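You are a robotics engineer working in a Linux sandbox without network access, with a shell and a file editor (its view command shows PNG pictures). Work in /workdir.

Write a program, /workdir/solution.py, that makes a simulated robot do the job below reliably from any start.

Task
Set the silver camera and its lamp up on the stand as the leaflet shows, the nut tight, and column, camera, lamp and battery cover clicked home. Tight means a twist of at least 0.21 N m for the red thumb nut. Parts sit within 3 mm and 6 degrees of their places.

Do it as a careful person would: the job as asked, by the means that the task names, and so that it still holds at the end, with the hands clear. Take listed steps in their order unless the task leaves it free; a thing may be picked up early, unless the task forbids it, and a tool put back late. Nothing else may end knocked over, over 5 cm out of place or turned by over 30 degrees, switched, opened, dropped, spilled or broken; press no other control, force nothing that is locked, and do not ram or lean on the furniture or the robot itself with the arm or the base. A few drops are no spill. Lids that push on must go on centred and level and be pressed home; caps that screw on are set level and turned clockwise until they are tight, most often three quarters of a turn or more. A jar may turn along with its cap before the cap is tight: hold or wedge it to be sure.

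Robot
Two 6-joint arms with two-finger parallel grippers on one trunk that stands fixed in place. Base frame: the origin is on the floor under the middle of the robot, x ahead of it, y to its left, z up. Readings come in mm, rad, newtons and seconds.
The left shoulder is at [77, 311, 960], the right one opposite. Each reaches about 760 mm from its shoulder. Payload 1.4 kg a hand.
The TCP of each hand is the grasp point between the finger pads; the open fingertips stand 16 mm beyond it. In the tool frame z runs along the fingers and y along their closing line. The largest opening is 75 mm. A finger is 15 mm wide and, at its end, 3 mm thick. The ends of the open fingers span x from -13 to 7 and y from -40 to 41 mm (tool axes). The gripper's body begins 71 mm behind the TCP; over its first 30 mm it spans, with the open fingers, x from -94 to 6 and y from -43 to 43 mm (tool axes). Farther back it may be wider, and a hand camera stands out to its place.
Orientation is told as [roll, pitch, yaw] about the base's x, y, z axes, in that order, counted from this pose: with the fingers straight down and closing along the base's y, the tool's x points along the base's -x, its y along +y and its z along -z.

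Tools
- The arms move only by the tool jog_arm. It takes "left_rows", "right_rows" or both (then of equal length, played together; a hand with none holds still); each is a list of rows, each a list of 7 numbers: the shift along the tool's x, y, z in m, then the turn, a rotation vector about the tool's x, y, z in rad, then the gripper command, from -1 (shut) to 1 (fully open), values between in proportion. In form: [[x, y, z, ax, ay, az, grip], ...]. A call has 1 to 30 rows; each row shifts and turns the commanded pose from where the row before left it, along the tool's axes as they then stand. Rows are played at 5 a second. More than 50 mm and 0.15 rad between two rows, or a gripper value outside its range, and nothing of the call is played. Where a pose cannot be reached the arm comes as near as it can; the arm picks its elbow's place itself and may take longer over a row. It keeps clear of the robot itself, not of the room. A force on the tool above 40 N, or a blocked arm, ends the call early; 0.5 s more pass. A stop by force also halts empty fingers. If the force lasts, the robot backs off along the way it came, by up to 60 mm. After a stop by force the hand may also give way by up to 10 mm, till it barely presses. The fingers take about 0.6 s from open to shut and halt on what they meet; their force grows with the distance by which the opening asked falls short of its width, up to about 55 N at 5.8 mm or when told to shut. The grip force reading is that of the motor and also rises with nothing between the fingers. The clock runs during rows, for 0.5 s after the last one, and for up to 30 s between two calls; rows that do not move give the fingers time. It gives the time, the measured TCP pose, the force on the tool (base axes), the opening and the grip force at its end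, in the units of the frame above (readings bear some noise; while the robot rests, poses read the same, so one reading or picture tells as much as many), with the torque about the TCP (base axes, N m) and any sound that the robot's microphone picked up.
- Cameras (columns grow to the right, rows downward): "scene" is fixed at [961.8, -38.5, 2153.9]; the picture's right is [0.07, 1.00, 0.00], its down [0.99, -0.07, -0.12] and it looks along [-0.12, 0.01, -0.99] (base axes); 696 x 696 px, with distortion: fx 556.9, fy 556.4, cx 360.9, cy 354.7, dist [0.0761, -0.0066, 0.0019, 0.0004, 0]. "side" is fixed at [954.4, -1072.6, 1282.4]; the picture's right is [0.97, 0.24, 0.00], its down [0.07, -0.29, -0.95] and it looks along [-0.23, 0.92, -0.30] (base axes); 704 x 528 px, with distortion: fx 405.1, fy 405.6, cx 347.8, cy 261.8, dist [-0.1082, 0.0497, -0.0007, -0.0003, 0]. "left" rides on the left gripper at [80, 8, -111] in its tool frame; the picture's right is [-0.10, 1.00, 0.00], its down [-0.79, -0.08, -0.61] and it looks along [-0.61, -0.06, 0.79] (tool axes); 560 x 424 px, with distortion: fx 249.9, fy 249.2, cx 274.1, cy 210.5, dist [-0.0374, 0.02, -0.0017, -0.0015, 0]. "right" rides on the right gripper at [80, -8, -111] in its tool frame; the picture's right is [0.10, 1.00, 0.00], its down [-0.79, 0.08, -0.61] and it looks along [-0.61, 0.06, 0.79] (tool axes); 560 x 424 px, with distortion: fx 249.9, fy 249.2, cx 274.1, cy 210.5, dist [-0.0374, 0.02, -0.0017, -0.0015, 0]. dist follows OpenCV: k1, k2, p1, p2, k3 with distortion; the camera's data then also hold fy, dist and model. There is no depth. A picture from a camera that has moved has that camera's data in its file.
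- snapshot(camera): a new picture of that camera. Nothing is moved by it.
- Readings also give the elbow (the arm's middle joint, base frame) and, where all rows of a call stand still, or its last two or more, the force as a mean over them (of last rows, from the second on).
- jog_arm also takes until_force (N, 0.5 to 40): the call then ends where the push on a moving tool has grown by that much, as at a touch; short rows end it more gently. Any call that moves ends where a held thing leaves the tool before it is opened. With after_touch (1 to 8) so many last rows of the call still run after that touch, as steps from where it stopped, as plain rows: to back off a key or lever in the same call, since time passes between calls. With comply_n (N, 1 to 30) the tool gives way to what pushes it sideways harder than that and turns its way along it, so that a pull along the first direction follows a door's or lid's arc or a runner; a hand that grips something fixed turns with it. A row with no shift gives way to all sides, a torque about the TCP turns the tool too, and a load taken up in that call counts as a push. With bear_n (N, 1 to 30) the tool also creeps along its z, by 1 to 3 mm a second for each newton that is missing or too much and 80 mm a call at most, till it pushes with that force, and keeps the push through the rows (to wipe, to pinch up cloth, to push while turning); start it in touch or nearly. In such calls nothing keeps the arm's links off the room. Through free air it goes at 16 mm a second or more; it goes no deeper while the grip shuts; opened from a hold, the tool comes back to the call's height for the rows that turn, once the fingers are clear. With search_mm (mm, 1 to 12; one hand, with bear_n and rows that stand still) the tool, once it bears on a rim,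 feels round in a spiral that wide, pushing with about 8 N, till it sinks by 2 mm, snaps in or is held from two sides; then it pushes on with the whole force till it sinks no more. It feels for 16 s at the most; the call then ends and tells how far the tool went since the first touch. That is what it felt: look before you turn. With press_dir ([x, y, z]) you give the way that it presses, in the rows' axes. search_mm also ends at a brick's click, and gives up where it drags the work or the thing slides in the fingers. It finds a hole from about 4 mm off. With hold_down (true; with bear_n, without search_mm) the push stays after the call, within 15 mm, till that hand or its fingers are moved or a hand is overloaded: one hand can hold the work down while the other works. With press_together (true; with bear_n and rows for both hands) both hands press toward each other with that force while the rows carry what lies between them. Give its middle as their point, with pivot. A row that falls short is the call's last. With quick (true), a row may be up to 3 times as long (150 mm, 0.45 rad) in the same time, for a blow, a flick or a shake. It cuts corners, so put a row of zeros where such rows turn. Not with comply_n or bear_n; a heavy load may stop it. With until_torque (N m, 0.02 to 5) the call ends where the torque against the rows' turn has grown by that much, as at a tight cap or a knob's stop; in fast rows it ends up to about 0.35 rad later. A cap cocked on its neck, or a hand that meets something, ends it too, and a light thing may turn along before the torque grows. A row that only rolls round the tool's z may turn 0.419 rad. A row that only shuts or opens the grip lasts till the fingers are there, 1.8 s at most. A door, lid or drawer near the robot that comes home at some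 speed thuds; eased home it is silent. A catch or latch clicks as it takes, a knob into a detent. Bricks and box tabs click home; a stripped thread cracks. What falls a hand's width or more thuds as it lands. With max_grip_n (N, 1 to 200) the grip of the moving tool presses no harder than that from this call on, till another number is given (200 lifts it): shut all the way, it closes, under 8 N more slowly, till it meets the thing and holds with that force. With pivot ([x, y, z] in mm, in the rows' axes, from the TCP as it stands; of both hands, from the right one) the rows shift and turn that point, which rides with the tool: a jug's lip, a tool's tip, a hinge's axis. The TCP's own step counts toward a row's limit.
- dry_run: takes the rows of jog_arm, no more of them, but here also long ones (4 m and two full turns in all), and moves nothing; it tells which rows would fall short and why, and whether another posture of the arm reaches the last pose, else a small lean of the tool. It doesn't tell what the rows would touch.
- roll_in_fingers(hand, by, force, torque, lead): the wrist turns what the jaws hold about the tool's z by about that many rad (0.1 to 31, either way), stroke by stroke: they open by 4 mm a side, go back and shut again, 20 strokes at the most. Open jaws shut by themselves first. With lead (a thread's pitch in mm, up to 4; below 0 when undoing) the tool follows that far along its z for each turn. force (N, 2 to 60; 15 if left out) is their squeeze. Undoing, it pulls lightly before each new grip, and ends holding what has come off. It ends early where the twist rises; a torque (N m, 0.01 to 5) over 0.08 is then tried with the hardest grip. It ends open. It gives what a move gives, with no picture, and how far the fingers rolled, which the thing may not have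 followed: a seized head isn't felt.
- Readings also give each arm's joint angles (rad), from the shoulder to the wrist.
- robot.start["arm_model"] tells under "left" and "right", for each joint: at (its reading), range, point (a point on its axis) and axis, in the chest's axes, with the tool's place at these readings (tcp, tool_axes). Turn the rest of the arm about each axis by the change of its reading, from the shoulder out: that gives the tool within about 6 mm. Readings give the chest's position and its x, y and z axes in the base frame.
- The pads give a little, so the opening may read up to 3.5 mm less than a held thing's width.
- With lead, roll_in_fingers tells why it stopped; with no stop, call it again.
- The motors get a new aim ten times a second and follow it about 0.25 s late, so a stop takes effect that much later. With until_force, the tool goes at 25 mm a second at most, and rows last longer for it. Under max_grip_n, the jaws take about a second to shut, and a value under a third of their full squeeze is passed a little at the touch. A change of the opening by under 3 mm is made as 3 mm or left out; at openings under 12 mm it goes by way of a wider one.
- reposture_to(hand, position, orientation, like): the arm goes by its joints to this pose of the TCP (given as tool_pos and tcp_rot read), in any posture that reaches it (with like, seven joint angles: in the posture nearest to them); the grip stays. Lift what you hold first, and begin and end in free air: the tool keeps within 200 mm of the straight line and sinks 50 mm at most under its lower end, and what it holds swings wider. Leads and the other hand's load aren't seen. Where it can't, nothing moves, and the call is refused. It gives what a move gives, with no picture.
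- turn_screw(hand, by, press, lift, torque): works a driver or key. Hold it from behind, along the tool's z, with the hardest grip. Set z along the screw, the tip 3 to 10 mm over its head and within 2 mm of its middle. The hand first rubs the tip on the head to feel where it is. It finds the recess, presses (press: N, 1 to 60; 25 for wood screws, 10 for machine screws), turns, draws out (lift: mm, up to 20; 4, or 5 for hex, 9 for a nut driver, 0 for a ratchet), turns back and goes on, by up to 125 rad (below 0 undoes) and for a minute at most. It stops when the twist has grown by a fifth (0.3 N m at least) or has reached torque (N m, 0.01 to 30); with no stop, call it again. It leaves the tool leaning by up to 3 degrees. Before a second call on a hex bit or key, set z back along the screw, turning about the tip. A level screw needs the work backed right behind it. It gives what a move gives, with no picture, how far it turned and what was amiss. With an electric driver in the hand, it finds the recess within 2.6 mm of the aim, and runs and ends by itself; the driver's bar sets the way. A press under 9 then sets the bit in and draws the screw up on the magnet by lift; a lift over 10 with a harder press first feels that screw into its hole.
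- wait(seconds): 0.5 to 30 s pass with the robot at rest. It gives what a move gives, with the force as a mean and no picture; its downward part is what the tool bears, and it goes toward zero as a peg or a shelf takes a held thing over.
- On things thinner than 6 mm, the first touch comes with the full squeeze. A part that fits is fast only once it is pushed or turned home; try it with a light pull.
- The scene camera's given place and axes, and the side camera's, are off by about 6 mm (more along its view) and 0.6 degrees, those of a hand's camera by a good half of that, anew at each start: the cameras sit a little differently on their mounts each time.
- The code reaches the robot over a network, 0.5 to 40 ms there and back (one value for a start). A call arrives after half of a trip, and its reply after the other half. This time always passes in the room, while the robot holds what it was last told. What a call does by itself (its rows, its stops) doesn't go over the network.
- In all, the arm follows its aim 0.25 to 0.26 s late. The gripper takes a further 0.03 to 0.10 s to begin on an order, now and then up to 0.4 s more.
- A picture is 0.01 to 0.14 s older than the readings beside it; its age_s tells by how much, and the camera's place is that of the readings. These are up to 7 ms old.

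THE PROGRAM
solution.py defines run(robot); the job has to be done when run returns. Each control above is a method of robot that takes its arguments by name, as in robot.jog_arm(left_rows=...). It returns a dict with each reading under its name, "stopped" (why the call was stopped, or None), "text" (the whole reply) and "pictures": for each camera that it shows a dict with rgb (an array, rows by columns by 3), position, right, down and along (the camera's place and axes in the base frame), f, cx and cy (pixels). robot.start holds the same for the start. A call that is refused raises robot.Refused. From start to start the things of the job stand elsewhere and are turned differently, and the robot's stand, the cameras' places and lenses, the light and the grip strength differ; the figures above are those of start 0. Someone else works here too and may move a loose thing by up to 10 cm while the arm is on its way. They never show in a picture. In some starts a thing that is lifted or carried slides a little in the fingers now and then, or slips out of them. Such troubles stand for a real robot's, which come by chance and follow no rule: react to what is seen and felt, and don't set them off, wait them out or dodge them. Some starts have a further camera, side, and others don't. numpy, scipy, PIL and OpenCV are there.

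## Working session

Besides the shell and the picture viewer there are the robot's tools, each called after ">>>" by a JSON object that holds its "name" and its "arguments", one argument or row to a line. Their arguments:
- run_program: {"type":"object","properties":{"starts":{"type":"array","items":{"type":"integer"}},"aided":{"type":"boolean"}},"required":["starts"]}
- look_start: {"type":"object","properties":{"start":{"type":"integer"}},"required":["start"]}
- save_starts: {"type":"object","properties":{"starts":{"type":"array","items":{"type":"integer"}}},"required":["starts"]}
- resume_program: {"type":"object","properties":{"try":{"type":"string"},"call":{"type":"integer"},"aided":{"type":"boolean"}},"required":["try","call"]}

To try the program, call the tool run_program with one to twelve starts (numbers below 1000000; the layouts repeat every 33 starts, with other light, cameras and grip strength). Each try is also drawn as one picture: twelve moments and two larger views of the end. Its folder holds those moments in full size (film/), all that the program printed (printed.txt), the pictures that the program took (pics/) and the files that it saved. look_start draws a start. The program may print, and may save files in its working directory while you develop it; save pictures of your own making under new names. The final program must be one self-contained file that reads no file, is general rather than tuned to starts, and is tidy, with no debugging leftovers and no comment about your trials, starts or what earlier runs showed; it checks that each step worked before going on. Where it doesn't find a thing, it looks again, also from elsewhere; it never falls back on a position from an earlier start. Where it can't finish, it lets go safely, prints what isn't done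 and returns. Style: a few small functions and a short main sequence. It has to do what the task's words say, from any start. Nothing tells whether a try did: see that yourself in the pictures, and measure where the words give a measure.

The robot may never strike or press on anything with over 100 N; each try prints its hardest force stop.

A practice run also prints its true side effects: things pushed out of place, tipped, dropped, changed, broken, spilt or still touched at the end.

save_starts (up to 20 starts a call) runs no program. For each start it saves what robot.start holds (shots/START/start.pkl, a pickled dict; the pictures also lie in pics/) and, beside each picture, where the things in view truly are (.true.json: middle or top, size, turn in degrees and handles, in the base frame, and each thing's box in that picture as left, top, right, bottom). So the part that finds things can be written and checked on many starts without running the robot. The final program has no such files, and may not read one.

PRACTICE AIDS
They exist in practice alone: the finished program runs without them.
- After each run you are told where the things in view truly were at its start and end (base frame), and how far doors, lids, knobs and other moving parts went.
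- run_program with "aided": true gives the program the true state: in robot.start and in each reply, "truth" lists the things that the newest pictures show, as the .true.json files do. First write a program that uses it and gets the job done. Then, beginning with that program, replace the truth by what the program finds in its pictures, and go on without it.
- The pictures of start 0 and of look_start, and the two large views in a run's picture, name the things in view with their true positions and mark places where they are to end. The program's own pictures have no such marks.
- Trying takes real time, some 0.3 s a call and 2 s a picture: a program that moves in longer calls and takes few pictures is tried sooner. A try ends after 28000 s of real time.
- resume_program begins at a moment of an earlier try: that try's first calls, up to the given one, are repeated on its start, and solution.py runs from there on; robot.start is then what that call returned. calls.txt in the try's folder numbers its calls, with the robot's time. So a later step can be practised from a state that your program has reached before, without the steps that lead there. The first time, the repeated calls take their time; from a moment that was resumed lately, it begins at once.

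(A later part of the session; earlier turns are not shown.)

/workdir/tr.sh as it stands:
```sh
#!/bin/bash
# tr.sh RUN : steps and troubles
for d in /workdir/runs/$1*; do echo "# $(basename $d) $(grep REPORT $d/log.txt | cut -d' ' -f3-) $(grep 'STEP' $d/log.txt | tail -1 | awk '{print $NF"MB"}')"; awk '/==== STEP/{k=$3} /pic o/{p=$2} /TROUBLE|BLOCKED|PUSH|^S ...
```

```bash
cd /workdir; cat src/k_grasp.py src/l_moves.py src/m_survey.py
```

```text
# ---------------------------------------------------------------- grasps

PAD = np.array([(x, 0, z) for z in np.arange(-12, 16.5, 2) for x in np.arange(6, -26, -2) if x > -9.4 - .7 * (11 - z)])
FINGERTIP = shift(z=-12)

# For each part: the axis that the fingers close along, the width there, and places for the fingertips.
HOLDS = {
    'column': [(X, 22, [(0, 0, z) for z in (25, 55, 78, 90)]), (Y, 16, [(0, 0, z) for z in (25, 55, 78, 90)])],
    'bracket': [(Y, 36, [(x, 0, z) for x in (0, -14, 14, -32, 32) for z in (1, 9)]),
                (Z, 9, [(x, y, 4.5) for x in (-28, 28) for y in (-3, 3)])],
    'nut': [(X, 30, [(0, y, 10) for y in (-4, 0, 4)])],
    'lamp': [(X, 69.5, [(0, y, z) for y in (1, 6) for z in (20, 40, 52, 58)]),
             (Y, 29, [(x, .4, z) for x in (-12, -6, 0, 6, 12) for z in (50, 57)]),
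             (Z, 70, [(x, y, 35) for x in (-24, 0, 24) for y in (-4, 2)])],
    'camera': [(Y, 31, [(-18, 0, 44), (-18, 0, 36), (-25, 0, 42), (-30, 0, 30), (40, 0, 45)]),
               (Z, 57.7, [(x, y, 28.8) for x in (-16, 0, 16, 30) for y in (-4, 2)])],
    'cover': [(Y, 26, [(x, 0, z) for x in (-16, -5, 0, 5, 16) for z in (7.3, 9.3)]),
              (X, 58, [(0, y, z) for y in (-4, 0, 4) for z in (7.3, 9.3)]), (Z, 13.6, [(x, 0, 6.8) for x in (-16, 0, 16)])],
    'battery': [(X, 14, [(0, y, z) for y in (0, 3) for z in (10, 24, 34, 39)])],
    'filter': [(Y, 3, [(-3, 0, 73), (3, 0, 73), (-22, 0, 50), (22, 0, 50)]), (X, 21, [(0, y, 73) for y in (-3, 3)]), (X, 64, [(0, 0, 35)])],
    'diffuser': [(Y, 3, [(-3, 0, 88), (3, 0, 88), (-22, 0, 50), (22, 0, 50)]), (X, 21, [(0, y, 86) for y in (-3, 3)]), (X, 64, [(0, 0, 35)])],
}
LENS = 32.7
LAST_RESORT = {'camera': [(rotation(Y * a * DEG) @ X, LENS, [(11.7, y, 27.3) for y in (-25.8, -27.5)]) for a in range(0, 180, 15)]}
ROUND = {'nut': 18, 'battery': 18}
SYMMETRY = {'column': 2, 'cover': 2, 'filter': 2, 'diffuser': 2, **ROUND}


def turns_of(name):
    """The turns about its own axis that leave a part looking the same."""
    count = SYMMETRY.get(name, 1)
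    return np.array([turn(Z, 360 * k / count) for k in range(count)])


class Grasps:
    """Ways to hold a part: tool poses in the part's frame, with the width held and a cost for a poor hold."""

    def __init__(self, name, desperate):
        shape, found = SHAPES[name], []
        for axis, width, tips in HOLDS[name] + LAST_RESORT.get(name, []) * desperate:
            across = X if axis is Y else Y
            frames = [pose(tip, np.c_[np.cross(way * axis, across), way * axis, across]) @ turn(Y, a) @ FINGERTIP
                      for tip in tips for way in (1, -1) for a in np.arange(0, 360, 7.5)]
            found += [(T, width) for T in frames]
        T, width = map(np.array, zip(*found))
        part = [(shape, np.eye(4))]
        free = np.min([clearance(hand_clouds('left', T @ shift(z=-back), wide(width)), part, 4) for back in (0, 15, 35)], 0)
        fits = (free > 1) & (clearance(hand_clouds('left', T, width + 2), part, 4) > .3)
        fits[fits] = clearance(hand_clouds('left', T[fits] @ shift(z=-33), wide(width[fits]) - 14), part, 4) > 2
        T, width, free = (a[fits] for a in (T, width, free))
        pads = [(PAD + Y * side * width[:, None, None] / 2) @ T[:, :3, :3].transpose(0, 2, 1) + T[:, None, :3, 3] for side in (1, -1)]
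        touch = np.all([shape.gap(p.reshape(-1, 3)).reshape(len(T), -1) < 1.2 for p in pads], 0)
        area = touch.sum(1)
        centre = np.einsum('nk,nki->ni', touch, (pads[0] + pads[1]) / 2) / area.clip(min=1)[:, None]
        cost = 2.5 / np.sqrt(area.clip(min=1)) + .1 * (4 - free) + .015 * np.linalg.norm(centre[:, :2], axis=1)
        self.T, self.width, self.centre, self.cost = (a[area >= 4] for a in (T, width, centre, cost))


def wide(width):
    """The opening with which to come at a part."""
    return np.minimum(np.maximum(width + 16, 22), 75)


def eased(width):
    """The opening with which to leave a part."""
    return np.minimum(np.maximum(width + 9, 14), 75)


GRASPS = functools.lru_cache(None)(Grasps)


def ease_of(arm, T, opening, moves, obstacles, least=2.4):
    """The cost of having the tool at each pose T, and at these moves from it; infinite without the least gap (mm)."""
    poses = [move(T) for move in moves]
    postures, slack = map(np.array, zip(*[arm.solve(P) for P in poses]))
    cost = np.where(slack.min(0) > .025 + .02 * least, 2 * (.25 - slack.min(0)).clip(min=0), np.inf)
    gap = np.full(len(T), 12.)
    for q in postures:
        ok = np.isfinite(cost) & (gap > least)
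        gap[ok] = np.minimum(gap[ok], clearance(arm_clouds(arm, q[ok], opening[ok]), obstacles, 12, least))
    return np.where(gap > least, cost + .04 * (12 - gap), np.inf)


def back(distance):
    return lambda T: T @ shift(z=-distance)


def up(distance):
    return lambda T: shift(z=distance) @ T
# ---------------------------------------------------------------- moving about

Hold = collections.namedtuple('Hold', 'arm T width meeting', defaults=[None])


class Trouble(Exception):
    """A step did not work as it should."""


def require(condition, what):
    if not condition:
        raise Trouble(what)


def obstacles(bench, *but):
    """Everything that stands in the way, the arms apart."""
    return FURNITURE + bench.scenery + [(p.shape, p.place()) for p in bench.parts if p not in but]


def go(bench, arm, q, extra=()):
    """Move through free air to a posture; the other arm makes room if it must and can."""
    if arm.adrift:
        arm.resync()
    doubt = np.sqrt(np.trace(bench.belief.relative(bench.foot if bench.foot.known else None, arm)[2][:3, :3]))
    for margin in (20 + min(doubt, 20), 12):
        legs = plan_path(arm, q, obstacles(bench, arm.held) + body(arm.other) + list(extra), margin)
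        if legs:
            break
        if not arm.other.held:
            park(bench, arm.other)
    require(legs, 'no free way for the %s arm' % arm.side)
    log('   go', arm.side, round(margin), [len(leg) for leg in legs])
    arm.parked = False
    path = [q for leg in legs for i, q in enumerate(leg) if i % 3 == 0 or min(i, len(leg) - 1 - i) < 3]
    require(not arm.follow(path, hold=2)['stopped'], 'the %s arm was stopped' % arm.side)


def park(bench, arm):
    if not arm.parked:
        arm.parked, side = True, np.sign(arm.chain.points[0, 1])
        go(bench, arm, arm.solve(shift(270, 350 * side, 1050) @ turn(Y, -20) @ FINGERS_DOWN)[0])
        arm.parked = True


def settle_in_fingers(arm, part, hold):
    """The pads have centred and squared the part; it rides on the hand from now on."""
    slip = twist_of(inv(part.place() @ hold) @ arm.place()) * [1, 0, 1, 0, 1, 0]
    T = inv(hold @ expand(slip))
    part.reset(arm, T, in_part(T, spread(1.2, .4, 1.2, 1, 2.5, 1)))
    arm.held = part


def in_part(T, cov):
    return adjoint(inv(T)) @ cov @ adjoint(inv(T)).T


def must_see(bench, arm, part):
    """Look at a part that is about to be touched; if it does not show, it has to be looked for."""
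    known = part.known
    for _ in range(2):
        seen = bench.look(arm, True).seen
        if part in seen or part.seat and part.seat.entered and any(p.root() is part.root() for p in seen):
            return
        part.known = known
        arm.doubt(.6)
    part.known = SURE if isinstance(part.parent, Arm) else ROUGH
    raise Trouble('the %s is not where it was' % part.name)


def approach(bench, arm, part, hold, opening):
    """Line the fingers up just short of a part, then slide them in until they are at the hold."""
    def target(short):
        return part.place() @ hold @ shift(z=-short)

    def reach(short, tolerance, tries):
        arm.line(target(short), step=7)
        arm.settle(target(short), tolerance=tolerance, tries=tries)
        return abs(inv(target(short)) @ arm.place())[:3, 3].max() < 4

    shorts = np.arange(14, 38, 2)
    gaps = clearance(hand_clouds(arm.side, np.array([target(s) for s in shorts]), max(opening - 14, 0)), [(part.shape, part.place())])
    entry, snug = shorts[min((gaps < 4).sum(), len(shorts) - 1)], opening == 75
    arm.set_grip(opening)
    go(bench, arm, arm.solve(target(45))[0])
    must_see(bench, arm, part)
    for _ in range(3):
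        reach(entry, (3, 2, 3, 3, 3, 3), 2)
        bench.look(arm)
        arm.settle(target(entry), tolerance=(2.5, .8, 2.5, 1.5, 2, 1.5) if snug else (3, 2, 3, 3, 3, 3))
        if (not snug or reach(entry - 10, (2.5, 1.5, 2.5, 3, 3, 3), 2)) and reach(0, (1.5, 1.2, 1.3, 2, 2.5, 2.5), 5):
            log('   at grip', entry, sc(inv(target(0)) @ arm.place()), arm.wrench[:3])
            return
        log('   BLOCKED', sc(inv(target(0)) @ arm.place()), arm.wrench[:3])
        part.loosen(spread(1, 1, 1, .5, .5, .5))
    arm.line(target(45), step=10)
    raise Trouble('the fingers do not get round the %s' % part.name)


def withdraw(arm):
    """Open the fingers a little and draw them back."""
    arm.set_grip(eased(max(arm.width, arm.opening if arm.grip == -1 else 0)))
    arm.line(arm.place() @ shift(z=-40), step=10, hold=2)


def filled(arm):
    """Whether the shut fingers stand as far apart as the thing they should hold is wide."""
    return abs(arm.opening + 1 - arm.width) < 3.5


def close_on(arm, part, width, force):
    arm.width = width
    arm.close_gently(width)
    arm.set_grip(0, max_grip_n=force)
    log('   gripped', part.name, arm.opening, arm.squeeze, arm.wrench[:3])
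    if not filled(arm):
        withdraw(arm)
        part.known = part.known if isinstance(part.parent, Arm) else ROUGH
        raise Trouble('the fingers missed the %s' % part.name)


def grip(bench, arm, part, hold, width):
    approach(bench, arm, part, hold, wide(width))
    close_on(arm, part, width, 200)
    settle_in_fingers(arm, part, hold)


def check_held(bench, arm):
    """See how the part sits in the fingers; it may have slid or dropped since the last look."""
    part = arm.held
    for slid in (1, 4, 10) if filled(arm) else ():
        part.loosen(in_part(part.T, spread(slid, .1, slid, .3, 2.5 * slid, .3)))
        if part in bench.look(arm).seen:
            return
    if filled(arm) and arm.opening > 1.5:
        part.reset(arm, part.T, in_part(part.T, spread(1.2, .4, 1.2, 1, 2.5, 1)))
        return
    part.lay(part.place(), MISSING)
    arm.held = None
    raise Trouble('the %s has left the fingers' % part.name)


def pick_up(bench, part, hold):
    arm = hold.arm
    park(bench, arm.other)
    grip(bench, arm, part, hold.T, hold.width)
    arm.line(shift(z=35) @ arm.place(), step=5, hold=2)
    check_held(bench, arm)


def let_go(arm, base):
    arm.held.attach(base)
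    arm.held = None
    arm.command([arm.q + arm.neutral()])
    withdraw(arm)


def free_spot(bench, part, hold, extra=(), anyhow=False):
    """A pose on the table for a part so held, among the others but clear of them and of the bracket's rest, or None."""
    x, y, _ = bench.foot.centre()
    others = obstacles(bench, part) + list(extra) + [block(0, x - 80, y - 130, y + 160, 0, TABLE + 14)]
    tilts = [tilt for tilt, _ in KINDS[part.name].rests if abs(tilt[2, :3]).max() > .99]
    for tilt in tilts + ([tilt for tilt, _ in UP + FACES + SIDES] + [UNDER]) * anyhow:
        spots = RANDOM.dirichlet([.1] * len(bench.spots), 4000) @ bench.spots + RANDOM.uniform([0, -70], [50, 70], (4000, 2))
        poses = np.array([shift(*spot) @ turn(Z, RANDOM.uniform(0, 360)) for spot in spots]) @ resting(part.shape, tilt)
        room = clearance([(PART_CLOUDS[part.name], poses)], others[1:], 45)
        poses, room = poses[room > 15], room[room > 15]
        costs = ease_of(hold.arm, poses @ hold.T, np.full(len(poses), wide(hold.width)), [up(1), back(45), up(35)], others) - room / 60
        if np.isfinite(costs).any():
            return poses[costs.argmin()]
    return None


def put_down(bench, arm, T=None):
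    """Set the held part on the table."""
    part = arm.held
    T = free_spot(bench, part, Hold(arm, inv(part.T), arm.width), anyhow=True) if T is None else T
    require(T is not None, 'no room to put the %s down' % part.name)
    park(bench, arm.other)
    go(bench, arm, arm.solve(up(35)(T) @ inv(part.T))[0])
    bench.look(arm, True)
    arm.line(up(3)(T) @ inv(part.T), step=6)
    arm.settle(up(3)(T), part.T, tolerance=(4, 4, 2, 2, 2, 2), tries=3)
    arm.bear(up(-2)(T), part.T, -2 * Z)
    let_go(arm, None)
    part.lay(T, ROUGH)
# ---------------------------------------------------------------- the survey

WORK_AREA, ROOM_AREA = np.array([220, 760, -520, 560]), np.array([250, 950, -750, 750])
CELLS = np.array(list(itertools.product(range(280, 700, 50), range(-450, 480, 50), [TABLE + 12])), float)
VIEWPOINTS = np.array([shift(x, y, z) @ turn(Z, azimuth) @ turn(Y, -tilt) @ FINGERS_DOWN for x, y, z, azimuth, tilt in
                       RANDOM.uniform([230, -450, 870, -130, -25], [650, 450, 1010, 130, 60], (4000, 5))])
UNSEEN_THINGS = block(100, 2000, -1500, 1500, 0, TABLE + 60)
FINDABLE = ('foot', 'holder', 'bracket', 'lamp', 'camera', 'cover', 'nut', 'battery')


def overhead(bench):
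    picture = bench.snapshot('scene')
    bench.fit_group(picture, bench.scene, SURE)
    return View(picture, bench.scene.place(), bench.hands())


def find_scenery(bench):
    """Find the large things that only stand in the way."""
    view, bench.scenery = overhead(bench), []
    for name in BYSTANDERS:
        bench.scenery += [(SHAPES[name], T) for score, T in find(view, name, SHAPES[name], ROOM_AREA, bench.around())[:1] if score > .3]


def look_for(bench, view, parts, area):
    """Search a view for parts, the large ones first, and note roughly where they are."""
    for large in (True, False):
        wanted = {p: bench.whole(p) for p in parts if (p.shape.radius > 80) == large}
        for part, (score, T) in find_all(view, wanted, area, bench.around(*wanted)).items():
            log('   found', part.name, '%.2f' % score, T[:3, 3])
            part.lay(T, ROUGH)


def worth(point, eyes):
    """How much eyes at these places would learn about something at the point."""
    rays = eyes - point
    return np.minimum(230 ** 2 / (rays ** 2).sum(-1), 1.3) * np.interp(unit(rays)[..., 2], [.25, .5, .88, .97], [0, 1, 1, .6])


def novelty(point, eyes, views):
    """What is left of their worth after the given views."""
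    left = np.ones(len(eyes))
    for view in views:
        left *= 1 - min(worth(point, view.eye), 1) * np.exp(6 * (unit(eyes - point) @ unit(view.eye - point) - 1))
    return left


def views_of(bench, views, point, *but):
    """The views that show a point, the best first, and what they are worth together."""
    views = sorted((v for v in views if v.shows(point[None], bench.around(*but))[0]), key=lambda v: -worth(point, v.eye))
    return views, sum(worth(point, v.eye) * novelty(point, v.eye[None], views[:i])[0] for i, v in enumerate(views))


def wants(bench, views):
    """The points that need more looking at: how much more, the views of them so far, and what may hide them."""
    targets = [(p.centre(), 2.2 if p.name in ('bracket', 'lamp', 'camera') else 1.3, 1, [p]) for p in bench.kit.values() if p.known == ROUGH]
    if any(p.known == MISSING for p in bench.kit.values()):
        free = np.min([shape.gap(apply(inv(T), CELLS)) for shape, T, _ in bench.around()] + [CELLS[:, 2]], 0) > -5
        targets += [(cell, 1, .06, []) for cell in CELLS[free]]
    return [(point, weight, need - had, old, bench.around(*but)) for point, need, weight, but in targets
            for old, had in [views_of(bench, views, point, *but)] if had < need]


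def best_viewpoint(bench, views, lens, tried):
    """The arm and posture from which most of what is wanted can be seen, or None."""
    options, targets = [], wants(bench, views)
    for arm in bench.arms:
        q, slack = arm.solve(VIEWPOINTS)
        some = np.setdiff1d(np.flatnonzero(slack > .15), tried)
        cameras, gain = VIEWPOINTS[some] @ arm.camera.T, np.zeros(len(some))
        eyes, mount = cameras[:, :3, 3], View(lens[arm], arm.camera.T, [(shape, T, 8) for shape, T in gripper(np.eye(4), arm.opening)])
        for point, weight, lack, old, others in targets:
            seen = mount.shows(np.einsum('nji,nj->ni', VIEWPOINTS[some, :3, :3], point - VIEWPOINTS[some, :3, 3]), [], 45)
            for shape, T, _ in others:
                seen[seen] = ~shape.hides(apply(inv(T), point), apply(inv(T), eyes[seen]), 0)
            gain += seen * weight * np.minimum(worth(point, eyes) * novelty(point, eyes, old), lack + .3)
        best = np.argsort(-gain)[:200]
        room = clearance(carrying(arm, q[some[best]]), obstacles(bench, arm.held) + [UNSEEN_THINGS], 50)
        options += [(gain[i] * (.4 if arm.held else 1), arm, some[i], q[some[i]]) for i in best[room > 42][:1]]
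    gain, *choice = max(options, key=lambda option: option[0], default=[0])
    return choice if gain > .06 else None


def judge(bench, part, views):
    """Choose the pose of a roughly known part that best explains all views of it, or give it up as missing."""
    shape, others, poses, verdicts = bench.whole(part), bench.around(part), [part.place()], []
    views = views_of(bench, views, part.centre(), part)[0][:4]
    for view in views[:3]:
        for _, T in find(view, part.name, shape, np.repeat(part.centre()[:2], 2) + [-24, 25] * 2, others)[:4]:
            if all(abs(apply(T, shape.corners) - apply(other, shape.corners)).max() > 5 for other in poses):
                poses.append(T)
    for T in poses:
        fits = [view.locate(shape, T, lying(part.name, shape, T, 2, 1.5) / 2 + spread(1.2, 1.2, 1.2, .7, .7, .7), others) for view in views]
        amounts, merits = np.array([(0, 0)] + [(fit.amount, fit.merit) for fit in fits if fit]).T
        verdicts.append((amounts @ (merits - .25), amounts @ merits / (amounts.sum() + 1)))
    best = max(range(len(poses)), key=verdicts.__getitem__)
    log('   judge', part.name, len(views), 'best', best, *['%.0f/%.2f' % v for v in sorted(verdicts)[::-1][:3]], poses[best][:3, 3])
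    if verdicts[best][1] < .28:
        part.lay(part.place(), MISSING)
    elif best or not part.parent:
        part.lay(poses[best], SURE)
        bench.spots.append(part.centre()[:2])
    else:
        part.known = SURE


def survey(bench):
    """Find every part that is missing or in doubt: from above, then with the hand cameras from several sides."""
    def having(known):
        return [p for p in bench.kit.values() if p.known == known]

    if len(having(SURE)) == len(bench.kit):
        return
    for arm in bench.arms:
        park(bench, arm)
    look_for(bench, overhead(bench), [p for p in having(MISSING) + having(ROUGH) if p.name in FINDABLE], WORK_AREA)
    views, tried, lens = [], [], {arm: Picture(bench.robot.start['pictures'][arm.side]) for arm in bench.arms}
    while len(having(SURE)) < len(bench.kit):
        choice = len(tried) < 30 and best_viewpoint(bench, views, lens, tried)
        if choice:
            arm, index, q = choice
            tried.append(index)
            with contextlib.suppress(Trouble):
                park(bench, arm.other)
                go(bench, arm, q, [UNSEEN_THINGS])
                views += [view for view in [bench.look(arm, True)] if view.placed]
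                for view in views[-1:]:
                    look_for(bench, view, having(MISSING), view.near(WORK_AREA, 330))
        unfinished = [point for point, *_ in wants(bench, views)] if choice else []
        for part in having(ROUGH):
            if not any(np.allclose(point, part.centre()) for point in unfinished):
                judge(bench, part, views)
        if not choice:
            return
```

```bash
cd /workdir; cat src/n_route.py; cat m.py; ls runs | tail -20; du -sh runs; df -h /workdir | tail -1
```

```text
# ---------------------------------------------------------------- from where a part lies to its seat, by one hand or both

MEETINGS = np.array([pose(p, R) for p, R in zip(RANDOM.uniform([330, -90, 990], [450, 90, 1110], (6000, 3)),
                                               Rotation.random(6000, random_state=0).as_matrix())])
POKES = np.array([turn(Z, azimuth) @ turn(Y, -tilt) @ FINGERS_DOWN @ shift(z=-16) for azimuth in range(-180, 180, 15) for tilt in (0, 20, 40, 55)])
first_item = operator.itemgetter(0)


def picking(arm, place, T, width, others):
    return ease_of(arm, place @ T, wide(width), [back(0), back(45), up(35)], others)


def ways_to_take(bench, name, place, others):
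    """The holds with which a part at this place can be picked up, the best first."""
    grasps, turns, ways = GRASPS(name, False), turns_of(name), []
    T, width, own = (turns[:, None] @ grasps.T).reshape(-1, 4, 4), np.tile(grasps.width, len(turns)), np.tile(grasps.cost, len(turns))
    for arm in bench.arms:
        costs = picking(arm, place, T, width, others) + own
        ways += [(costs[i], Hold(arm, T[i], width[i])) for i in np.flatnonzero(costs < np.inf)]
    return [hold for _, hold in sorted(ways, key=first_item)]


def placing(bench, arm, seat, T, width, least=2.4):
    """For each hold: the cost of seating the part with it, the turn to give the part, and the height to let go at."""
    turns, costs = turns_of(seat.part.name), []
    poses = (seat.place() @ turns[:, None] @ T).reshape(-1, 4, 4)
    for height in seat.drops:
        moves = [up(height), lambda P: up(height)(back(40)(P)), up(seat.depth + 22)]
        costs.append(ease_of(arm, poses, np.tile(eased(width), len(turns)), moves, obstacles(bench, seat.part), least) + .03 * height)
    costs = np.reshape(costs, (-1, len(T)))
    height, which = np.divmod(costs.argmin(0), len(turns))
    return costs.min(0), turns[which], np.array(seat.drops)[height]


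def beside(giver, T, width):
    """The cost of each of the other hand's holds while the giver still holds on."""
    side, gaps = giver.arm.other.side, np.full(len(T), 12.)
    for mine, theirs, opening, other_opening in ((0, 0, eased(giver.width), wide(width)), (0, 22, giver.width, wide(width)),
                                                 (20, 0, eased(giver.width), width), (0, 45, giver.width, wide(width))):
        ok = gaps > 4
        hand = hand_obstacles(giver.arm.side, giver.T @ shift(z=-mine), opening)
        gaps[ok] = np.minimum(gaps[ok], clearance(hand_clouds(side, T[ok] @ shift(z=-theirs), other_opening[ok]), hand, 12, 4))
    return np.where(gaps > 4, .08 * (12 - gaps), np.inf)


def meeting(bench, part, giver, taker):
    """A pose of the part in free air at which both hands can hold it, or None."""
    solved = [hold.arm.solve(MEETINGS @ hold.T @ shift(z=-away)) for hold in (giver, taker) for away in (0, 45)]
    slack = np.min([slack for _, slack in solved], 0)
    for i in [i for i in np.argsort(-slack)[:25] if slack[i] > .15]:
        mine, theirs = (np.array([q[i] for q, _ in pair]) for pair in (solved[:2], solved[2:]))
        links = arm_obstacles(giver.arm, mine[0], giver.width)[-3:]
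        if (clearance(arm_clouds(giver.arm, mine, 75), obstacles(bench, part)).min() > 25
                and clearance(arm_clouds(taker.arm, theirs, 75), obstacles(bench, part) + links).min() > 25):
            return MEETINGS[i]
    return None


def likeliest(costs, count):
    """The indices of some of the cheapest options, shuffled a little so that they differ."""
    return [i for i in np.argsort(costs + RANDOM.uniform(0, .25, len(costs)))[:count] if np.isfinite(costs[i])]


def plan_route(bench, seat):
    """The holds, one after the other, by which a part gets to its seat (it may be in a hand already), or None."""
    name = seat.part.name
    return route_by(bench, seat, GRASPS(name, False)) or name in LAST_RESORT and route_by(bench, seat, GRASPS(name, True))


def route_by(bench, seat, grasps):
    part = seat.part
    turns = turns_of(part.name)
    T, width, own = (turns[:, None] @ grasps.T).reshape(-1, 4, 4), np.tile(grasps.width, len(turns)), np.tile(grasps.cost, len(turns))
    ends = {arm: np.tile(placing(bench, arm, seat, grasps.T, grasps.width)[0], len(turns)) for arm in bench.arms}

    def onward(giver, hand_overs):
        costs = own + (ends[giver.arm.other] if hand_overs == 1 else 0)
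        some = np.array(likeliest(costs, 500), int)
        costs = costs[some] + beside(giver, T[some], width[some])
        for k in likeliest(costs, 12):
            taker = Hold(giver.arm.other, T[some[k]], width[some[k]])
            place = meeting(bench, part, giver, taker)
            rest = None if place is None else onward(taker, 1) if hand_overs > 1 else (0, [])
            if rest:
                return costs[k] + rest[0] + .7, [taker._replace(meeting=place)] + rest[1]
        return None

    routes, firsts = [], []
    for arm in bench.arms:
        if arm.held is part:
            hold = Hold(arm, inv(part.T), arm.width)
            firsts.append((0, hold))
            routes.append((placing(bench, arm, seat, hold.T[None], np.array([hold.width]), 0)[0][0], [hold]))
        elif arm.other.held is not part:
            costs = picking(arm, part.place(), T, width, obstacles(bench, part)) + own
            firsts += [(costs[i], Hold(arm, T[i], width[i])) for i in likeliest(costs, 14)]
            routes += [(costs[i] + ends[arm][i], [Hold(arm, T[i], width[i])]) for i in [np.argmin(costs + ends[arm])]]
    routes = [route for route in routes if np.isfinite(route[0])]
    for hand_overs in (1, 2):
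        if not routes:
            found = ((cost, hold, onward(hold, hand_overs)) for cost, hold in sorted(firsts, key=first_item))
            routes = list(itertools.islice(((cost + rest[0], [hold] + rest[1]) for cost, hold, rest in found if rest), 5))
    cost, route = min(routes, key=first_item, default=(0, []))
    log('ROUTE', part.name, '%.2f' % cost, *[x for h in route for x in (h.arm.side, h.width, (h.T @ inv(FINGERTIP))[:3, 3], h.T[:3, 2])])
    return route


def pushed(part, point, way):
    """Where a part on the table will be when a point of it has been pushed along the way."""
    T, corners = part.place(), apply(part.place(), part.shape.corners)
    sole = corners[corners[:, 2] < corners[:, 2].min() + 1]
    middle, grip = sole.mean(0), .6 * sole[:, :2].var(0).sum()
    for _ in range(8):
        lever = (point - middle)[:2]
        step = pose(point + way / 8) @ pose(R=rotation(Z * (lever[0] * way[1] - lever[1] * way[0]) / 8 / (grip + lever @ lever))) @ pose(-point)
        T, middle, point = step @ T, apply(step, middle), point + way / 8
    return T


def pushes(part):
    """Points low on the sides of a part, each with the way to push there."""
    corners = apply(part.place(), part.shape.solids[0][1])
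    low, high = corners.min(0), corners.max(0)
    first, sides, offsets = (0, 8, [0]) if part.name in ROUND else (heading(part.place()[:3, 0]), 4, [0, -.7, .7])
    for k, offset in itertools.product(range(sides), offsets):
        ahead, across, _ = turn(Z, first + 360 * k / sides)[:3, :3].T
        lateral = corners @ across
        point = ahead * (corners @ ahead).min() + across * (lateral.mean() + offset * np.ptp(lateral) / 2)
        yield from ((point + Z * (low[2] + min(6, high[2] - low[2])), ahead * length) for length in (25, 42))


def plan_push(bench, part):
    """The arm, the pose of its shut fingers and the push after which the part can best be taken, and the part's new pose."""
    start, options = part.place(), []
    others, nearest = obstacles(bench, part), min(part.centre()[0], bench.foot.centre()[0] - 130)
    for point, way in pushes(part):
        ends = np.array([pushed(part, point, way * share) for share in (.5, 1)])
        if clearance([(PART_CLOUDS[part.name], ends)], others[1:]).min() < 3 or apply(ends[1], part.shape.middle)[0] < nearest:
            continue
        tools = pose(point - 14 * unit(way)) @ POKES
        tools = tools[clearance(hand_clouds('left', pose(5 * unit(way)) @ tools, 0), [(part.shape, start)]) > 0]
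        moves = [back(0), back(45), lambda P: pose(way + 7 * unit(way)) @ P]
        cost, arm, tool = min(((costs.min(), arm, tools[costs.argmin()]) for arm in bench.arms if len(tools)
                               for costs in [ease_of(arm, tools, np.zeros(len(tools)), moves, others)]), key=first_item, default=(np.inf,) * 3)
        if cost < np.inf:
            options.append((cost - np.log(len(ways_to_take(bench, part.name, ends[1], others)) + .1), arm, tool, way + 7 * unit(way), ends[1]))
    require(options, 'no way to bring the %s to its place' % part.name)
    log('PUSH', part.name, [round(o[0], 1) for o in sorted(options, key=first_item)])
    return min(options, key=first_item)[1:]


def nudge(bench, part):
    """Push a part that no hand can take along the table, to where one can."""
    arm, tool, way, end = plan_push(bench, part)
    park(bench, arm.other)
    approach(bench, arm, part, inv(part.place()) @ tool, 0)
    arm.line(pose(way) @ arm.place(), step=4)
    part.lay(end, ROUGH)
    arm.line(pose(-way / 5) @ arm.place() @ shift(z=-40), step=8)


def hand_over(bench, taker):
    giver = taker.arm.other
    part = giver.held
    go(bench, giver, giver.solve(taker.meeting @ inv(part.T))[0])
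    check_held(bench, giver)
    grip(bench, taker.arm, part, taker.T, taker.width)
    giver.held = None
    withdraw(giver)
    check_held(bench, taker.arm)
    park(bench, giver)


def fetch(bench, seat):
    """Get the part into a hand that can seat it, and return that arm."""
    part, route = seat.part, plan_route(bench, seat)
    if not route:
        if isinstance(part.parent, Arm):
            put_down(bench, part.parent)
        elif not part.parent:
            nudge(bench, part)
        raise Trouble('no way to bring the %s to its place' % part.name)
    if not route[0].arm.held:
        pick_up(bench, part, route[0])
    for hold in route[1:]:
        hand_over(bench, hold)
    return route[-1].arm
import sys,cv2,numpy as np,glob
# m.py RUN n1 n2 ... : montage of debug pictures
d=sorted(glob.glob('/workdir/runs/'+sys.argv[1]+'*'))[-1]; ims=[]
for a in sys.argv[2:]:
    n,*c=a.split(':'); im=cv2.imread(d+'/o%03d.jpg'%int(n))
    if c: x,y,w=map(int,c[0].split(',')); im=im[max(y-w*3//8,0):max(y-w*3//8,0)+w*3//4,max(x-w//2,0):max(x-w//2,0)+w]
    im=cv2.resize(im,(640,484),interpolation=cv2.INTER_AREA); cv2.putText(im,n,(5,25),0,.8,(0,255,255),2); ims.append(im)
k=2 if len(ims) in(2,4) else min(3,len(ims))
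while len(ims)%k: ims.append(ims[0]*0)
cv2.imwrite('/workdir/v/a.png',np.vstack([np.hstack(ims[i:i+k]) for i in range(0,len(ims),k)]))
029_start8
030_start8
031_start8
032_start8
033_start8
034_start8
035_start8
036_start8
037_start8
038_start8
039_start2
040_start12
040_start22
040_start8
041_start33
041_start45
041_start48
041_start51
041_start53
041_start57
888M	runs
/dev/vda        252G  2.7G   79G   4% /
```

```bash
cd /workdir; for s in 57 33 48; do echo "## $s"; awk '/==== STEP 7/{p=1} /==== STEP 8/{p=0} p' runs/041_start$s/log.txt | grep -v "group\|   go \|settled\|pic o" | cut -c1-150 | head -42; done; grep -h "CHECKPOINT" runs/041_start{33,45,48,51,53,57}/log.txt | awk '{printf "%s:%s ", $2,$4}'
```

```text
## 57
==== STEP 7 call 593 18:57:40 MB 523
ROUTE cover 2.22 left 26.0 [0.0 0.0 9.3] [0.1 0.0 -1.0] right 58.0 [-0.0 -4.0 9.3] [0.0 1.0 0.0]
   at grip 14 [0.4 0.2 0.0 -0.4 0.6 0.1] [-1.3 -0.6 -0.6]
   gripped cover 25.1 50.0 [-1.7 -1.4 -0.2]
   fit cover True q 0.81 n 77 s 0.4 [-0.5 -0.1 0.3 -0.1 -0.1 -0.1]
   fit lamp True q 0.41 n 295 s 0.6 [0.4 0.9 1.0 0.1 -0.1 -0.0]
   fit bracket True q 0.77 n 183 s 1.1 [0.036 -0.297 -0.276 -0.200 -0.098 0.061]
   fit cover True q 0.75 n 77 s 0.3 [0.2 -0.0 -0.1 -0.1 -0.7 -0.1]
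   fit nut True q 0.63 n 47 s 0.6 [-0.056 0.036 -0.142 0.005 -0.014 -0.007]
   fit diffuser True q 0.61 n 57 s 0.5 [0.035 0.152 0.073 -0.066 -0.013 0.043]
   fit column True q 0.73 n 30 s 0.5 [0.036 -0.121 0.015 0.022 0.031 -0.011]
   fit filter True q 0.43 n 28 s 0.1 [0.002 -0.038 0.017 0.008 0.006 0.001]
   fit cover True q 0.52 n 133 s 0.5 [-0.268 -0.041 -0.228 -0.106 0.086 0.039]
   fit bracket True q 0.65 n 33 s 0.7 [0.155 -0.109 -0.190 -0.021 -0.023 -0.018]
   fit cover True q 0.45 n 168 s 2.5 [1.2 -0.1 -1.1 -0.4 0.3 -0.1]
   at grip 18 [-0.2 0.8 0.5 -0.8 -0.8 0.3] [-1.1 -0.4 0.1]
   gripped cover 57.3 48.8 [0.1 -0.6 -1.1]
   fit cover True q 0.60 n 251 s 2.5 [-0.0 -0.6 0.4 -6.9 -0.3 -0.3]
TROUBLE the cover is held awkwardly call 626
   fit cover True q 0.62 n 246 s 0.6 [-0.1 0.3 0.3 -0.2 0.1 -0.2]
ROUTE cover 2.45 right 58.0 [0.2 -3.9 9.7] [-0.0 1.0 0.1] left 26.0 [0.0 0.0 7.3] [-0.3 0.0 1.0] right 58.0 [0.0 4.0 9.3] [0.0 1.0 0.0]
   fit cover True q 0.57 n 245 s 0.4 [0.0 0.1 0.1 -0.4 0.1 0.0]
   fit bracket True q 0.71 n 129 s 0.4 [0.059 -0.038 -0.076 0.003 -0.004 0.013]
   fit lamp True q 0.64 n 89 s 0.6 [0.120 -0.057 0.023 0.014 0.057 -0.006]
   fit diffuser True q 0.65 n 69 s 0.1 [0.009 -0.021 0.019 -0.005 -0.003 -0.008]
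   fit filter True q 0.62 n 42 s 0.2 [0.021 -0.042 0.004 0.001 0.005 -0.009]
   fit nut True q 0.40 n 19 s 0.1 [0.009 0.000 -0.007 0.000 0.003 -0.001]
   fit column True q 0.93 n 19 s 0.4 [0.072 0.001 -0.001 -0.000 0.032 0.020]
   fit lamp True q 0.42 n 265 s 0.7 [-0.2 0.5 0.4 0.0 -0.1 -0.0]
   fit cover True q 0.55 n 112 s 0.9 [-0.1 0.6 -0.0 -0.0 -0.1 0.0]
   fit bracket True q 0.70 n 77 s 0.4 [0.013 -0.068 -0.073 -0.063 0.012 -0.005]
   fit nut True q 0.75 n 62 s 0.8 [0.022 -0.100 -0.152 -0.012 0.003 -0.004]
   fit lamp True q 0.43 n 272 s 0.6 [0.2 -0.3 -0.2 -0.1 -0.0 -0.1]
   fit cover True q 0.55 n 116 s 0.7 [0.029 0.215 -0.087 0.080 0.060 -0.123]
   fit nut True q 0.68 n 69 s 0.5 [0.083 -0.113 -0.088 -0.036 -0.027 0.018]
   fit bracket True q 0.80 n 22 s 0.3 [0.003 0.072 0.051 0.018 0.016 -0.011]
   fit battery True q 0.54 n 17 s 0.0 [0.000 0.002 0.002 -0.003 -0.001 -0.001]
   fit battery True q 0.46 n 16 s 0.2 [-0.020 -0.003 0.038 0.012 -0.010 -0.000]
   at grip 18 [-0.7 -0.4 1.1 -0.3 -0.6 -0.1] [0.6 -0.3 0.6]
   gripped cover 26.0 49.8 [0.0 1.1 -0.3]
   fit lamp True q 0.43 n 254 s 0.7 [-0.4 0.3 0.0 0.0 0.0 -0.1]
   fit cover True q 0.41 n 186 s 1.0 [-0.6 0.4 -0.6 0.1 0.4 -0.2]
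## 33
==== STEP 7 call 745 19:00:11 MB 651
ROUTE cover 2.23 left 26.0 [0.0 -0.0 9.3] [-0.1 0.0 -1.0] right 58.0 [-0.0 -4.0 9.3] [0.0 1.0 0.0]
   fit foot True q 0.69 n 122 s 3.0 [1.1 0.6 0.1 -0.1 -0.1 -0.0]
   fit bracket True q 0.84 n 21 s 0.5 [0.127 0.047 -0.054 -0.006 0.039 -0.027]
   at grip 14 [0.7 -0.3 -0.3 0.9 -0.5 0.0] [-0.7 0.0 -2.0]
   gripped cover 25.1 53.1 [2.6 -1.5 0.7]
   fit cover True q 0.79 n 77 s 0.6 [0.8 0.1 0.1 0.0 0.2 0.2]
   fit cover True q 0.66 n 76 s 0.5 [0.6 -0.1 -0.2 0.0 -0.6 0.1]
   fit diffuser True q 0.62 n 63 s 0.5 [-0.035 -0.202 -0.066 0.012 0.031 -0.039]
   fit filter True q 0.48 n 55 s 0.1 [0.019 -0.018 0.023 -0.015 0.005 -0.004]
   fit cover True q 0.52 n 181 s 0.8 [-0.3 0.1 -0.9 -0.3 0.3 0.0]
   fit cover True q 0.39 n 215 s 1.0 [0.2 0.1 -0.7 -0.0 -0.0 -0.1]
   at grip 18 [-0.2 -0.6 -0.2 -0.0 -0.0 -0.9] [-0.5 0.3 -0.1]
   gripped cover 57.2 52.2 [-0.4 -0.3 -0.3]
   fit cover True q 0.51 n 236 s 2.6 [0.1 -0.3 -0.1 -7.0 1.0 0.3]
   fit lamp True q 0.52 n 477 s 0.4 [-0.074 0.013 -0.165 0.030 0.061 0.033]
   fit cover True q 0.56 n 230 s 1.9 [-0.1 1.0 0.6 0.3 -0.1 0.0]
   fit nut True q 0.81 n 36 s 1.3 [-0.262 -0.117 -0.173 -0.011 -0.082 0.068]
   fit lamp True q 0.52 n 477 s 1.3 [0.133 0.136 0.183 0.013 0.055 0.011]
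   fit cover True q 0.58 n 228 s 0.8 [-0.0 0.9 0.6 0.4 -0.0 -0.0]
   fit nut True q 0.82 n 37 s 0.3 [-0.042 -0.020 0.031 -0.006 -0.010 0.005]
   fit lamp True q 0.53 n 596 s 1.6 [0.7 0.4 0.3 0.1 0.2 -0.1]
   fit bracket True q 0.66 n 151 s 0.4 [0.003 -0.082 -0.035 0.001 -0.036 0.024]
   fit cover True q 0.52 n 120 s 0.5 [-0.003 0.225 0.166 -0.225 -0.004 -0.015]
   fit nut True q 0.76 n 42 s 1.9 [-0.1 0.1 -0.4 0.0 -0.0 0.0]
  hover [-0.4 0.1 10.6 -0.4 -0.2 -0.1]
  feel 0 [-0.0 -0.4 4.3 -0.6 -0.4 -0.1] [0.3 -0.1 2.9]
  slide [-0.0 -0.4 4.3 -0.6 -0.4 -0.1] [0.3 -0.1 2.9]
  press 18 [-1.2 -0.6 0.6]
  press 23 [1.2 0.2 -0.6]
  [789] jog_arm ['stopped in row 12 (right hand): the arm was blocked; the commanded pose is now the measured one']
STOP stopped in row 12 (right hand): the arm was blocked; the commanded pose is now the measured one []
  press 27 [2.1 -1.1 3.1]
  [790] jog_arm ['stopped in row 10 (right hand): the arm was blocked; the commanded pose is now the measured one']
STOP stopped in row 10 (right hand): the arm was blocked; the commanded pose is now the measured one []
  press 31 [1.1 -2.8 5.5]
   fit lamp True q 0.44 n 379 s 1.5 [1.8 0.6 -0.6 -0.1 -0.1 -0.7]
   fit bracket True q 0.72 n 384 s 4.8 [0.8 2.0 0.1 0.6 -0.0 -1.8]
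   fit column True q 0.65 n 98 s 0.4 [0.033 0.036 0.002 -0.022 0.021 0.047]
   fit cover True q 0.32 n 41 s 0.3 [0.1 0.0 0.4 -0.0 -0.0 -0.0]
   fit nut True q 0.85 n 29 s 0.8 [-0.079 0.030 -0.150 0.008 -0.020 -0.017]
  seated cover True [0.1 0.0 0.4 -0.0 -0.0 -0.0]
## 48
==== STEP 7 call 663 18:59:54 MB 514
ROUTE cover 1.95 left 26.0 [16.0 -0.0 9.3] [0.6 -0.0 -0.8]
   fit bracket True q 0.65 n 25 s 0.5 [0.016 0.124 -0.090 -0.025 -0.023 -0.026]
   fit column True q 0.58 n 19 s 0.5 [0.002 -0.121 0.016 0.052 0.012 -0.022]
  [675] jog_arm ['stopped in row 2 (left hand): the force on the tool passed its limit at 40 N (the readings are from after the stop); the commanded p
STOP stopped in row 2 (left hand): the force on the tool passed its limit at 40 N (the readings are from after the stop); the commanded pose is now th
   at grip 22 [1.5 0.2 0.6 1.0 -1.1 -0.1] [0.4 -1.1 -0.5]
   gripped cover 25.1 56.9 [-0.1 -1.8 0.5]
   fit cover True q 0.74 n 89 s 1.0 [-0.6 0.2 0.3 0.9 -0.3 -0.2]
   fit column True q 0.43 n 53 s 0.3 [-0.003 -0.079 0.018 0.043 0.010 -0.007]
   fit bracket True q 0.50 n 30 s 0.4 [0.044 0.016 -0.076 -0.001 -0.042 0.001]
   fit lamp True q 0.62 n 19 s 0.6 [-0.011 0.202 0.031 -0.063 -0.012 0.010]
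   fit lamp True q 0.51 n 293 s 1.4 [-0.1 -1.3 -0.0 -0.1 -0.0 -0.1]
   fit cover True q 0.64 n 90 s 0.6 [-0.109 -0.012 0.015 0.285 0.082 0.014]
   fit filter False q 0.20 n 67 s 0.3 [0.081 0.175 0.014 -0.002 0.002 0.025]
   fit diffuser True q 0.49 n 37 s 0.4 [0.108 0.286 0.069 -0.014 -0.005 0.077]
   fit battery True q 0.59 n 30 s 0.4 [0.036 -0.060 0.079 0.033 0.013 -0.000]
   fit lamp True q 0.52 n 295 s 0.5 [-0.091 -0.024 0.017 0.005 -0.052 -0.014]
   fit cover True q 0.64 n 90 s 0.4 [-0.126 -0.015 0.003 0.165 0.132 -0.010]
   fit filter False q 0.21 n 67 s 0.1 [0.038 0.037 0.025 -0.001 -0.000 0.002]
   fit diffuser True q 0.50 n 37 s 0.3 [0.057 0.076 0.059 -0.023 -0.004 0.038]
   fit battery True q 0.59 n 30 s 0.1 [0.005 -0.018 0.012 0.001 -0.003 0.000]
   fit lamp True q 0.45 n 276 s 1.1 [0.0 -1.0 -0.7 -0.1 0.0 -0.1]
   fit cover True q 0.61 n 91 s 0.5 [0.085 -0.029 -0.135 -0.004 0.037 -0.016]
   fit filter False q 0.13 n 54 s 0.1 [0.014 0.064 -0.005 -0.002 0.003 0.016]
  hover [0.6 0.8 12.2 0.1 0.0 -0.2]
  feel 0 [-2.6 -2.7 0.7 -0.9 1.2 0.1] [6.2 -6.2 3.2]
  slide [-2.6 -2.7 0.7 -0.9 1.2 0.1] [6.2 -6.2 3.2]
  press 18 [-1.4 0.2 -1.0]
  press 23 [-2.9 2.2 1.0]
  [695] jog_arm ['heard: snap']
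  press 27 [-4.4 4.8 -3.2]
   fit lamp True q 0.51 n 252 s 0.6 [-0.3 0.1 -0.5 -0.1 0.0 -0.0]
   fit bracket True q 0.77 n 99 s 0.4 [0.013 0.073 0.017 0.002 -0.005 -0.109]
   fit cover True q 0.70 n 73 s 0.7 [-0.0 0.1 -0.8 -0.1 -0.5 0.1]
   fit filter True q 0.39 n 47 s 1.3 [0.2 1.6 -0.0 -0.0 -0.0 0.2]
   fit diffuser True q 0.66 n 33 s 0.3 [-0.016 -0.163 -0.021 0.013 -0.001 -0.020]
   fit nut True q 0.94 n 16 s 1.5 [-0.3 -0.1 -0.2 -0.0 -0.0 0.0]
  seated cover True [-0.0 0.0 -0.7 -0.1 -0.4 0.0]
CHECKPOINT 041_48_8 call 699
041_33_-1:28 041_33_0:28 041_33_1:59 041_33_2:102 041_33_3:131 041_33_4:477 041_33_5:690 041_33_6:721 041_33_7:745 041_45_-1:28 041_45_0:28 041_45_1:73 041_48_-1:34 041_48_0:34 041_48_1:86 041_48_2:172 041_48_3:231 041_48_4:521 041_48_5:584 041_48_6:624 041_48_7:663 041_48_8:699 041_48_9:772 041_48_10:878 041_51_-1:27 041_51_0:27 041_51_1:92 041_53_-1:27 041_53_0:99 041_53_1:146 041_57_-1:29 041_57_0:60 041_57_1:101 041_57_2:132 041_57_3:175 041_57_4:475 041_57_5:517 041_57_6:546 041_57_7:593 
```

```bash
cd /workdir; for d in runs/040* runs/041*; do echo "# $d"; awk '/==== STEP/{k=$3} /hover/{if(n[k]++<2){printf "\n s%s H%s,%s,%s", k,$2,$3,$4; c=0; on=1} else on=0} /feel/{if(on&&c++<3)printf " | %s,%s,%s",$3,$4,$5}' $d/log.txt | tr -d '[' | tr '\n' ';'; echo; done | cut -c1-900
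```

```text
# runs/040_start12
; s0 H0.6,0.1,37.0 | -0.0,0.1,32.8 | -0.4,-0.1,22.3; s1 H-0.0,-0.4,10.8 | 1.6,-1.0,5.2 | 1.3,-1.1,1.3; s2 H-0.3,-0.2,9.1 | -0.7,-0.7,4.1 | 0.7,0.3,-0.4; s4 H0.4,-0.2,11.9 | 0.7,-0.2,3.1; s5 H0.4,0.6,46.6 | 0.5,-1.6,38.6; s5 H1.1,0.3,51.0 | 1.7,-0.5,51.0 | 1.5,-0.8,51.0 | 1.3,-0.1,51.1
# runs/040_start22
; s0 H-0.6,-0.9,35.6 | -0.3,-0.2,31.5 | -1.1,-0.0,25.3; s1 H0.7,-0.9,9.9 | 0.0,-0.9,2.6; s2 H0.8,-0.6,8.4 | 1.1,-3.6,5.1 | 0.8,-3.7,4.7 | 0.2,-3.5,4.9; s4 H-2.2,-3.4,10.2 | -3.0,-4.0,8.1; s4 H-0.5,-0.0,11.7 | -1.7,-0.2,6.8 | -0.6,-1.0,7.0 | -1.0,0.0,0.8; s5 H0.2,0.1,46.2 | 0.3,-1.0,37.2; s6 H-0.6,-0.2,46.0 | 0.4,-2.6,42.7 | 0.3,-2.7,42.8 | 1.0,-1.8,43.0
# runs/040_start8

# runs/041_start33
; s0 H0.1,0.0,37.6 | 0.8,0.3,30.7 | 0.8,0.5,26.8; s1 H-0.1,0.7,11.9 | -1.3,-0.6,0.4; s2 H-0.5,0.8,9.4 | -0.7,-0.2,4.5 | 0.0,1.0,0.7; s4 H0.8,-0.9,10.7 | 0.5,-0.9,8.7 | 0.2,-0.4,7.3 | -0.0,-0.1,7.2; s4 H-0.3,-0.3,12.1 | -1.6,0.4,7.3 | -0.8,-0.0,6.9 | 0.5,-0.2,6.8; s5 H0.0,0.2,46.8 | -0.4,0.8,39.7 | -0.5,0.7,36.0; s6 H0.5,-0.7,45.3 | -0.1,-1.2,41.9 | 0.6,1.0,33.5; s7 H-0.4,0.1,10.6 | -0.0,-0.4,4.3
# runs/041_start45
; s0 H-0.7,-0.7,36.2 | 0.7,-1.5,32.8 | -0.5,-2.0,33.1 | -0.2,-1.4,33.0; s1 H5.1,6.7,20.6 | 4.3,7.1,20.0; s1 H-0.1,6.0,20.8 | 2.8,8.1,19.8
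# runs/041_start48
; s0 H-0.1,0.4,35.9 | -1.3,1.5,32.2 | -0.7,1.6,32.4 | -0.7,2.2,31.9; s0 H0.3,0.4,36.2 | 0.3,-0.8,25.7; s1 H0.5,0.4,10.8 | 0.2,-0.3,7.0 | -0.3,-0.6,0.6; s2 H0.5,0.5,9.6 | 3.7,-0.8,3.3 | 3.3,-1.3,3.0 | 2.9,-1.8,3.3; s2 H0.8,-0.7,9.0 | 2.9,-1.5,2.9 | 2.4,-1.2,2.9 | 2.1,-2.1,2.7; s4 H0.4,-0.1,11.8 | 0.2,0.5,8.5 | 1.6,1.4,7.8 | 0.7,-0.4,6.0; s5 H-0.8,1.0,46.9 | -0.5,0.1,42.5 | -1.1,-0.8,37.4; s6 H0.8,0.6,46.0 | -0.1,0.4,40.2 | -0.1,-0.1,33.3; s7 H0.6,0.8,12.2 | -2.6,-2.7,0.7; s8 H1.6,0.3,60.0 | 2.1,9.1,61.1; s8 H1.6,0.0,47.2 | 7.2,8.0,48.6; s9 H2.6,19.2,78.9 | 2.0,19.5,79.0; s9 H3.2,18.8,78.4 | 2.5,20.0,78.7; s10 H-0.0,-0.7,11.3 | -1.5,-1.1,6.5 | -1.2,-1.3,6.4 | -1.1,-1.3,6.4; s10 H-0.4,-0.2,12.9 | -1.6,-1.6,7.0 | -1.5,-2.2,6.3 | 0.2,0.7,6.2
# runs/041_start51
; s0 H0.7,0.9,36.2 | -0.3,0.2,32.7 | -1.1,0.2,33.1 | -1.4,-0.4,32.8; s0 H-0.5,0.2,36.8 | -0.2,-1.4,32.8 | 0.5,-0.2,32.9 | -2.8,-0.2,32.7; s1 H0.0,-0.5,10.3 | -1.1,0.2,1.2
# runs/041_start53
; s0 H-0.9,0.5,36.9 | 0.5,-1.2,32.8 | 0.8,-0.6,32.7 | -0.4,1.2,21.7; s1 H0.6,0.3,11.5 | 1.6,-0.5,7.5 | 1.2,-0.9,7.6 | 1.0,-0.5,7.8
# runs/041_start57
; s0 H-0.3,-0.5,35.9 | 0.6,-0.7,32.6 | 0.3,-0.7,32.6 | 1.2,-0.3,32.3; s1 H0.2,-0.8,12.3 | 0.3,-2.6,8.3 | -0.3,-2.7,8.4 | 2.7,-0.1,0.5; s2 H-0.4,0.1,10.3 | 2.9,-2.0,4.8 | 2.5,-2.3,4.7 | 2.3,-1.7,4.9; s4 H-0.3,-0.3,11.1 | 0.1,-0.7,6.8 | -0.3,-0.2,3.3; s5 H0.6,1.0,47.6 | -1.7,-0.3,36.0; s6 H0.2,0.0,47.6 | -1.6,1.9,42.2 | -1.0,2.1,42.4 | -0.4,-0.5,23.4; s7 H0.2,0.1,11.1 | 1.3,-2.0,2.4
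```

```bash
cd /workdir; N=40 ./tr.sh 041_start48; sed -n '/STEP 1 /,/STEP 2 /p' runs/041_start48/log.txt | grep -v "^   fit\|group\|settled" | cut -c1-130 | head -40
```

```text
# 041_start48 off [14.  0.] bracket(2,30) filter(3,5) calls 34 pics 11 514MB
  s1 o020 PUSH bracket [np.float64(2.5), np.float64(2.5), np.float64(2.5), np.float64(2.5)]
  s1 o022 bracket is not where it was call 90
  s1 o022 STOP stopped in row 3 (right hand): the held thing left the tool; the commanded pose is no
  s1 o022 right arm was stopped call 91
  s1 o025 PUSH bracket [np.float64(2.5), np.float64(2.5), np.float64(2.5), np.float64(2.6), np.float
  s1 o027 no way to bring the bracket to its place call 118
  s7 o100 STOP stopped in row 2 (left hand): the force on the tool passed its limit at 40 N (the rea
  s8 o114 filter is not seen in its place call 768
  s9 o123 diffuser does not go in call 843
  s10 o139 camera does not go in call 937
  s10 o149 camera does not go in call 990
  s10 o161 camera does not go in call 1046
  s10 o170 camera does not go in call 1089
  s10 o184 camera does not go in call 1157
  s10 o193 camera does not go in call 1198
  s10 o207 camera does not go in call 1260
  s10 o217 camera does not go in call 1314
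  s10 o217 END call 1315 19:09:55
==== STEP 1 call 86 18:50:05 MB 514
ROUTE bracket 0.00
PUSH bracket [np.float64(2.5), np.float64(2.5), np.float64(2.5), np.float64(2.5)]
   go right 21 [13, 23]
   DOUBT foot
   DOUBT bracket
  pic o021 call 89
   DOUBT bracket
  pic o022 call 90
TROUBLE the bracket is not where it was call 90
   go right 27 [59]
  [91] jog_arm ['stopped in row 3 (right hand): the held thing left the tool; the commanded pose is now the measured one']
STOP stopped in row 3 (right hand): the held thing left the tool; the commanded pose is now the measured one []
TROUBLE the right arm was stopped call 91
   go right 23 [63]
   found bracket 0.64 [237.9 49.4 768.3]
   found foot 0.61 [361.0 -61.9 760.0]
   go left 36 [48]
  pic o023 call 96
   go left 27 [47]
   go right 33 [59]
  pic o024 call 99
   go right 23 [53]
   go left 26 [53]
  pic o025 call 102
   judge foot 3 best 0 416/0.62 415/0.62 [360.7 -62.3 760.0]
   judge bracket 3 best 2 331/0.59 302/0.56 299/0.56 [236.9 50.6 769.3]
ROUTE bracket 0.00
PUSH bracket [np.float64(2.5), np.float64(2.5), np.float64(2.5), np.float64(2.6), np.float64(2.6), np.float64(2.6), np.float64(2.6
   go left 27 [37, 5]
  pic o026 call 105
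  pic o027 call 109
   at grip 14 [0.0 -0.6 0.2 0.2 -0.2 0.3] [0.3 -0.7 0.1]
TROUBLE no way to bring the bracket to its place call 118
   go left 30 [46]
   found bracket 0.64 [241.9 37.7 775.1]
   go left 36 [47]
  pic o028 call 122
   go left 21 [47]
   go right 23 [57]
```

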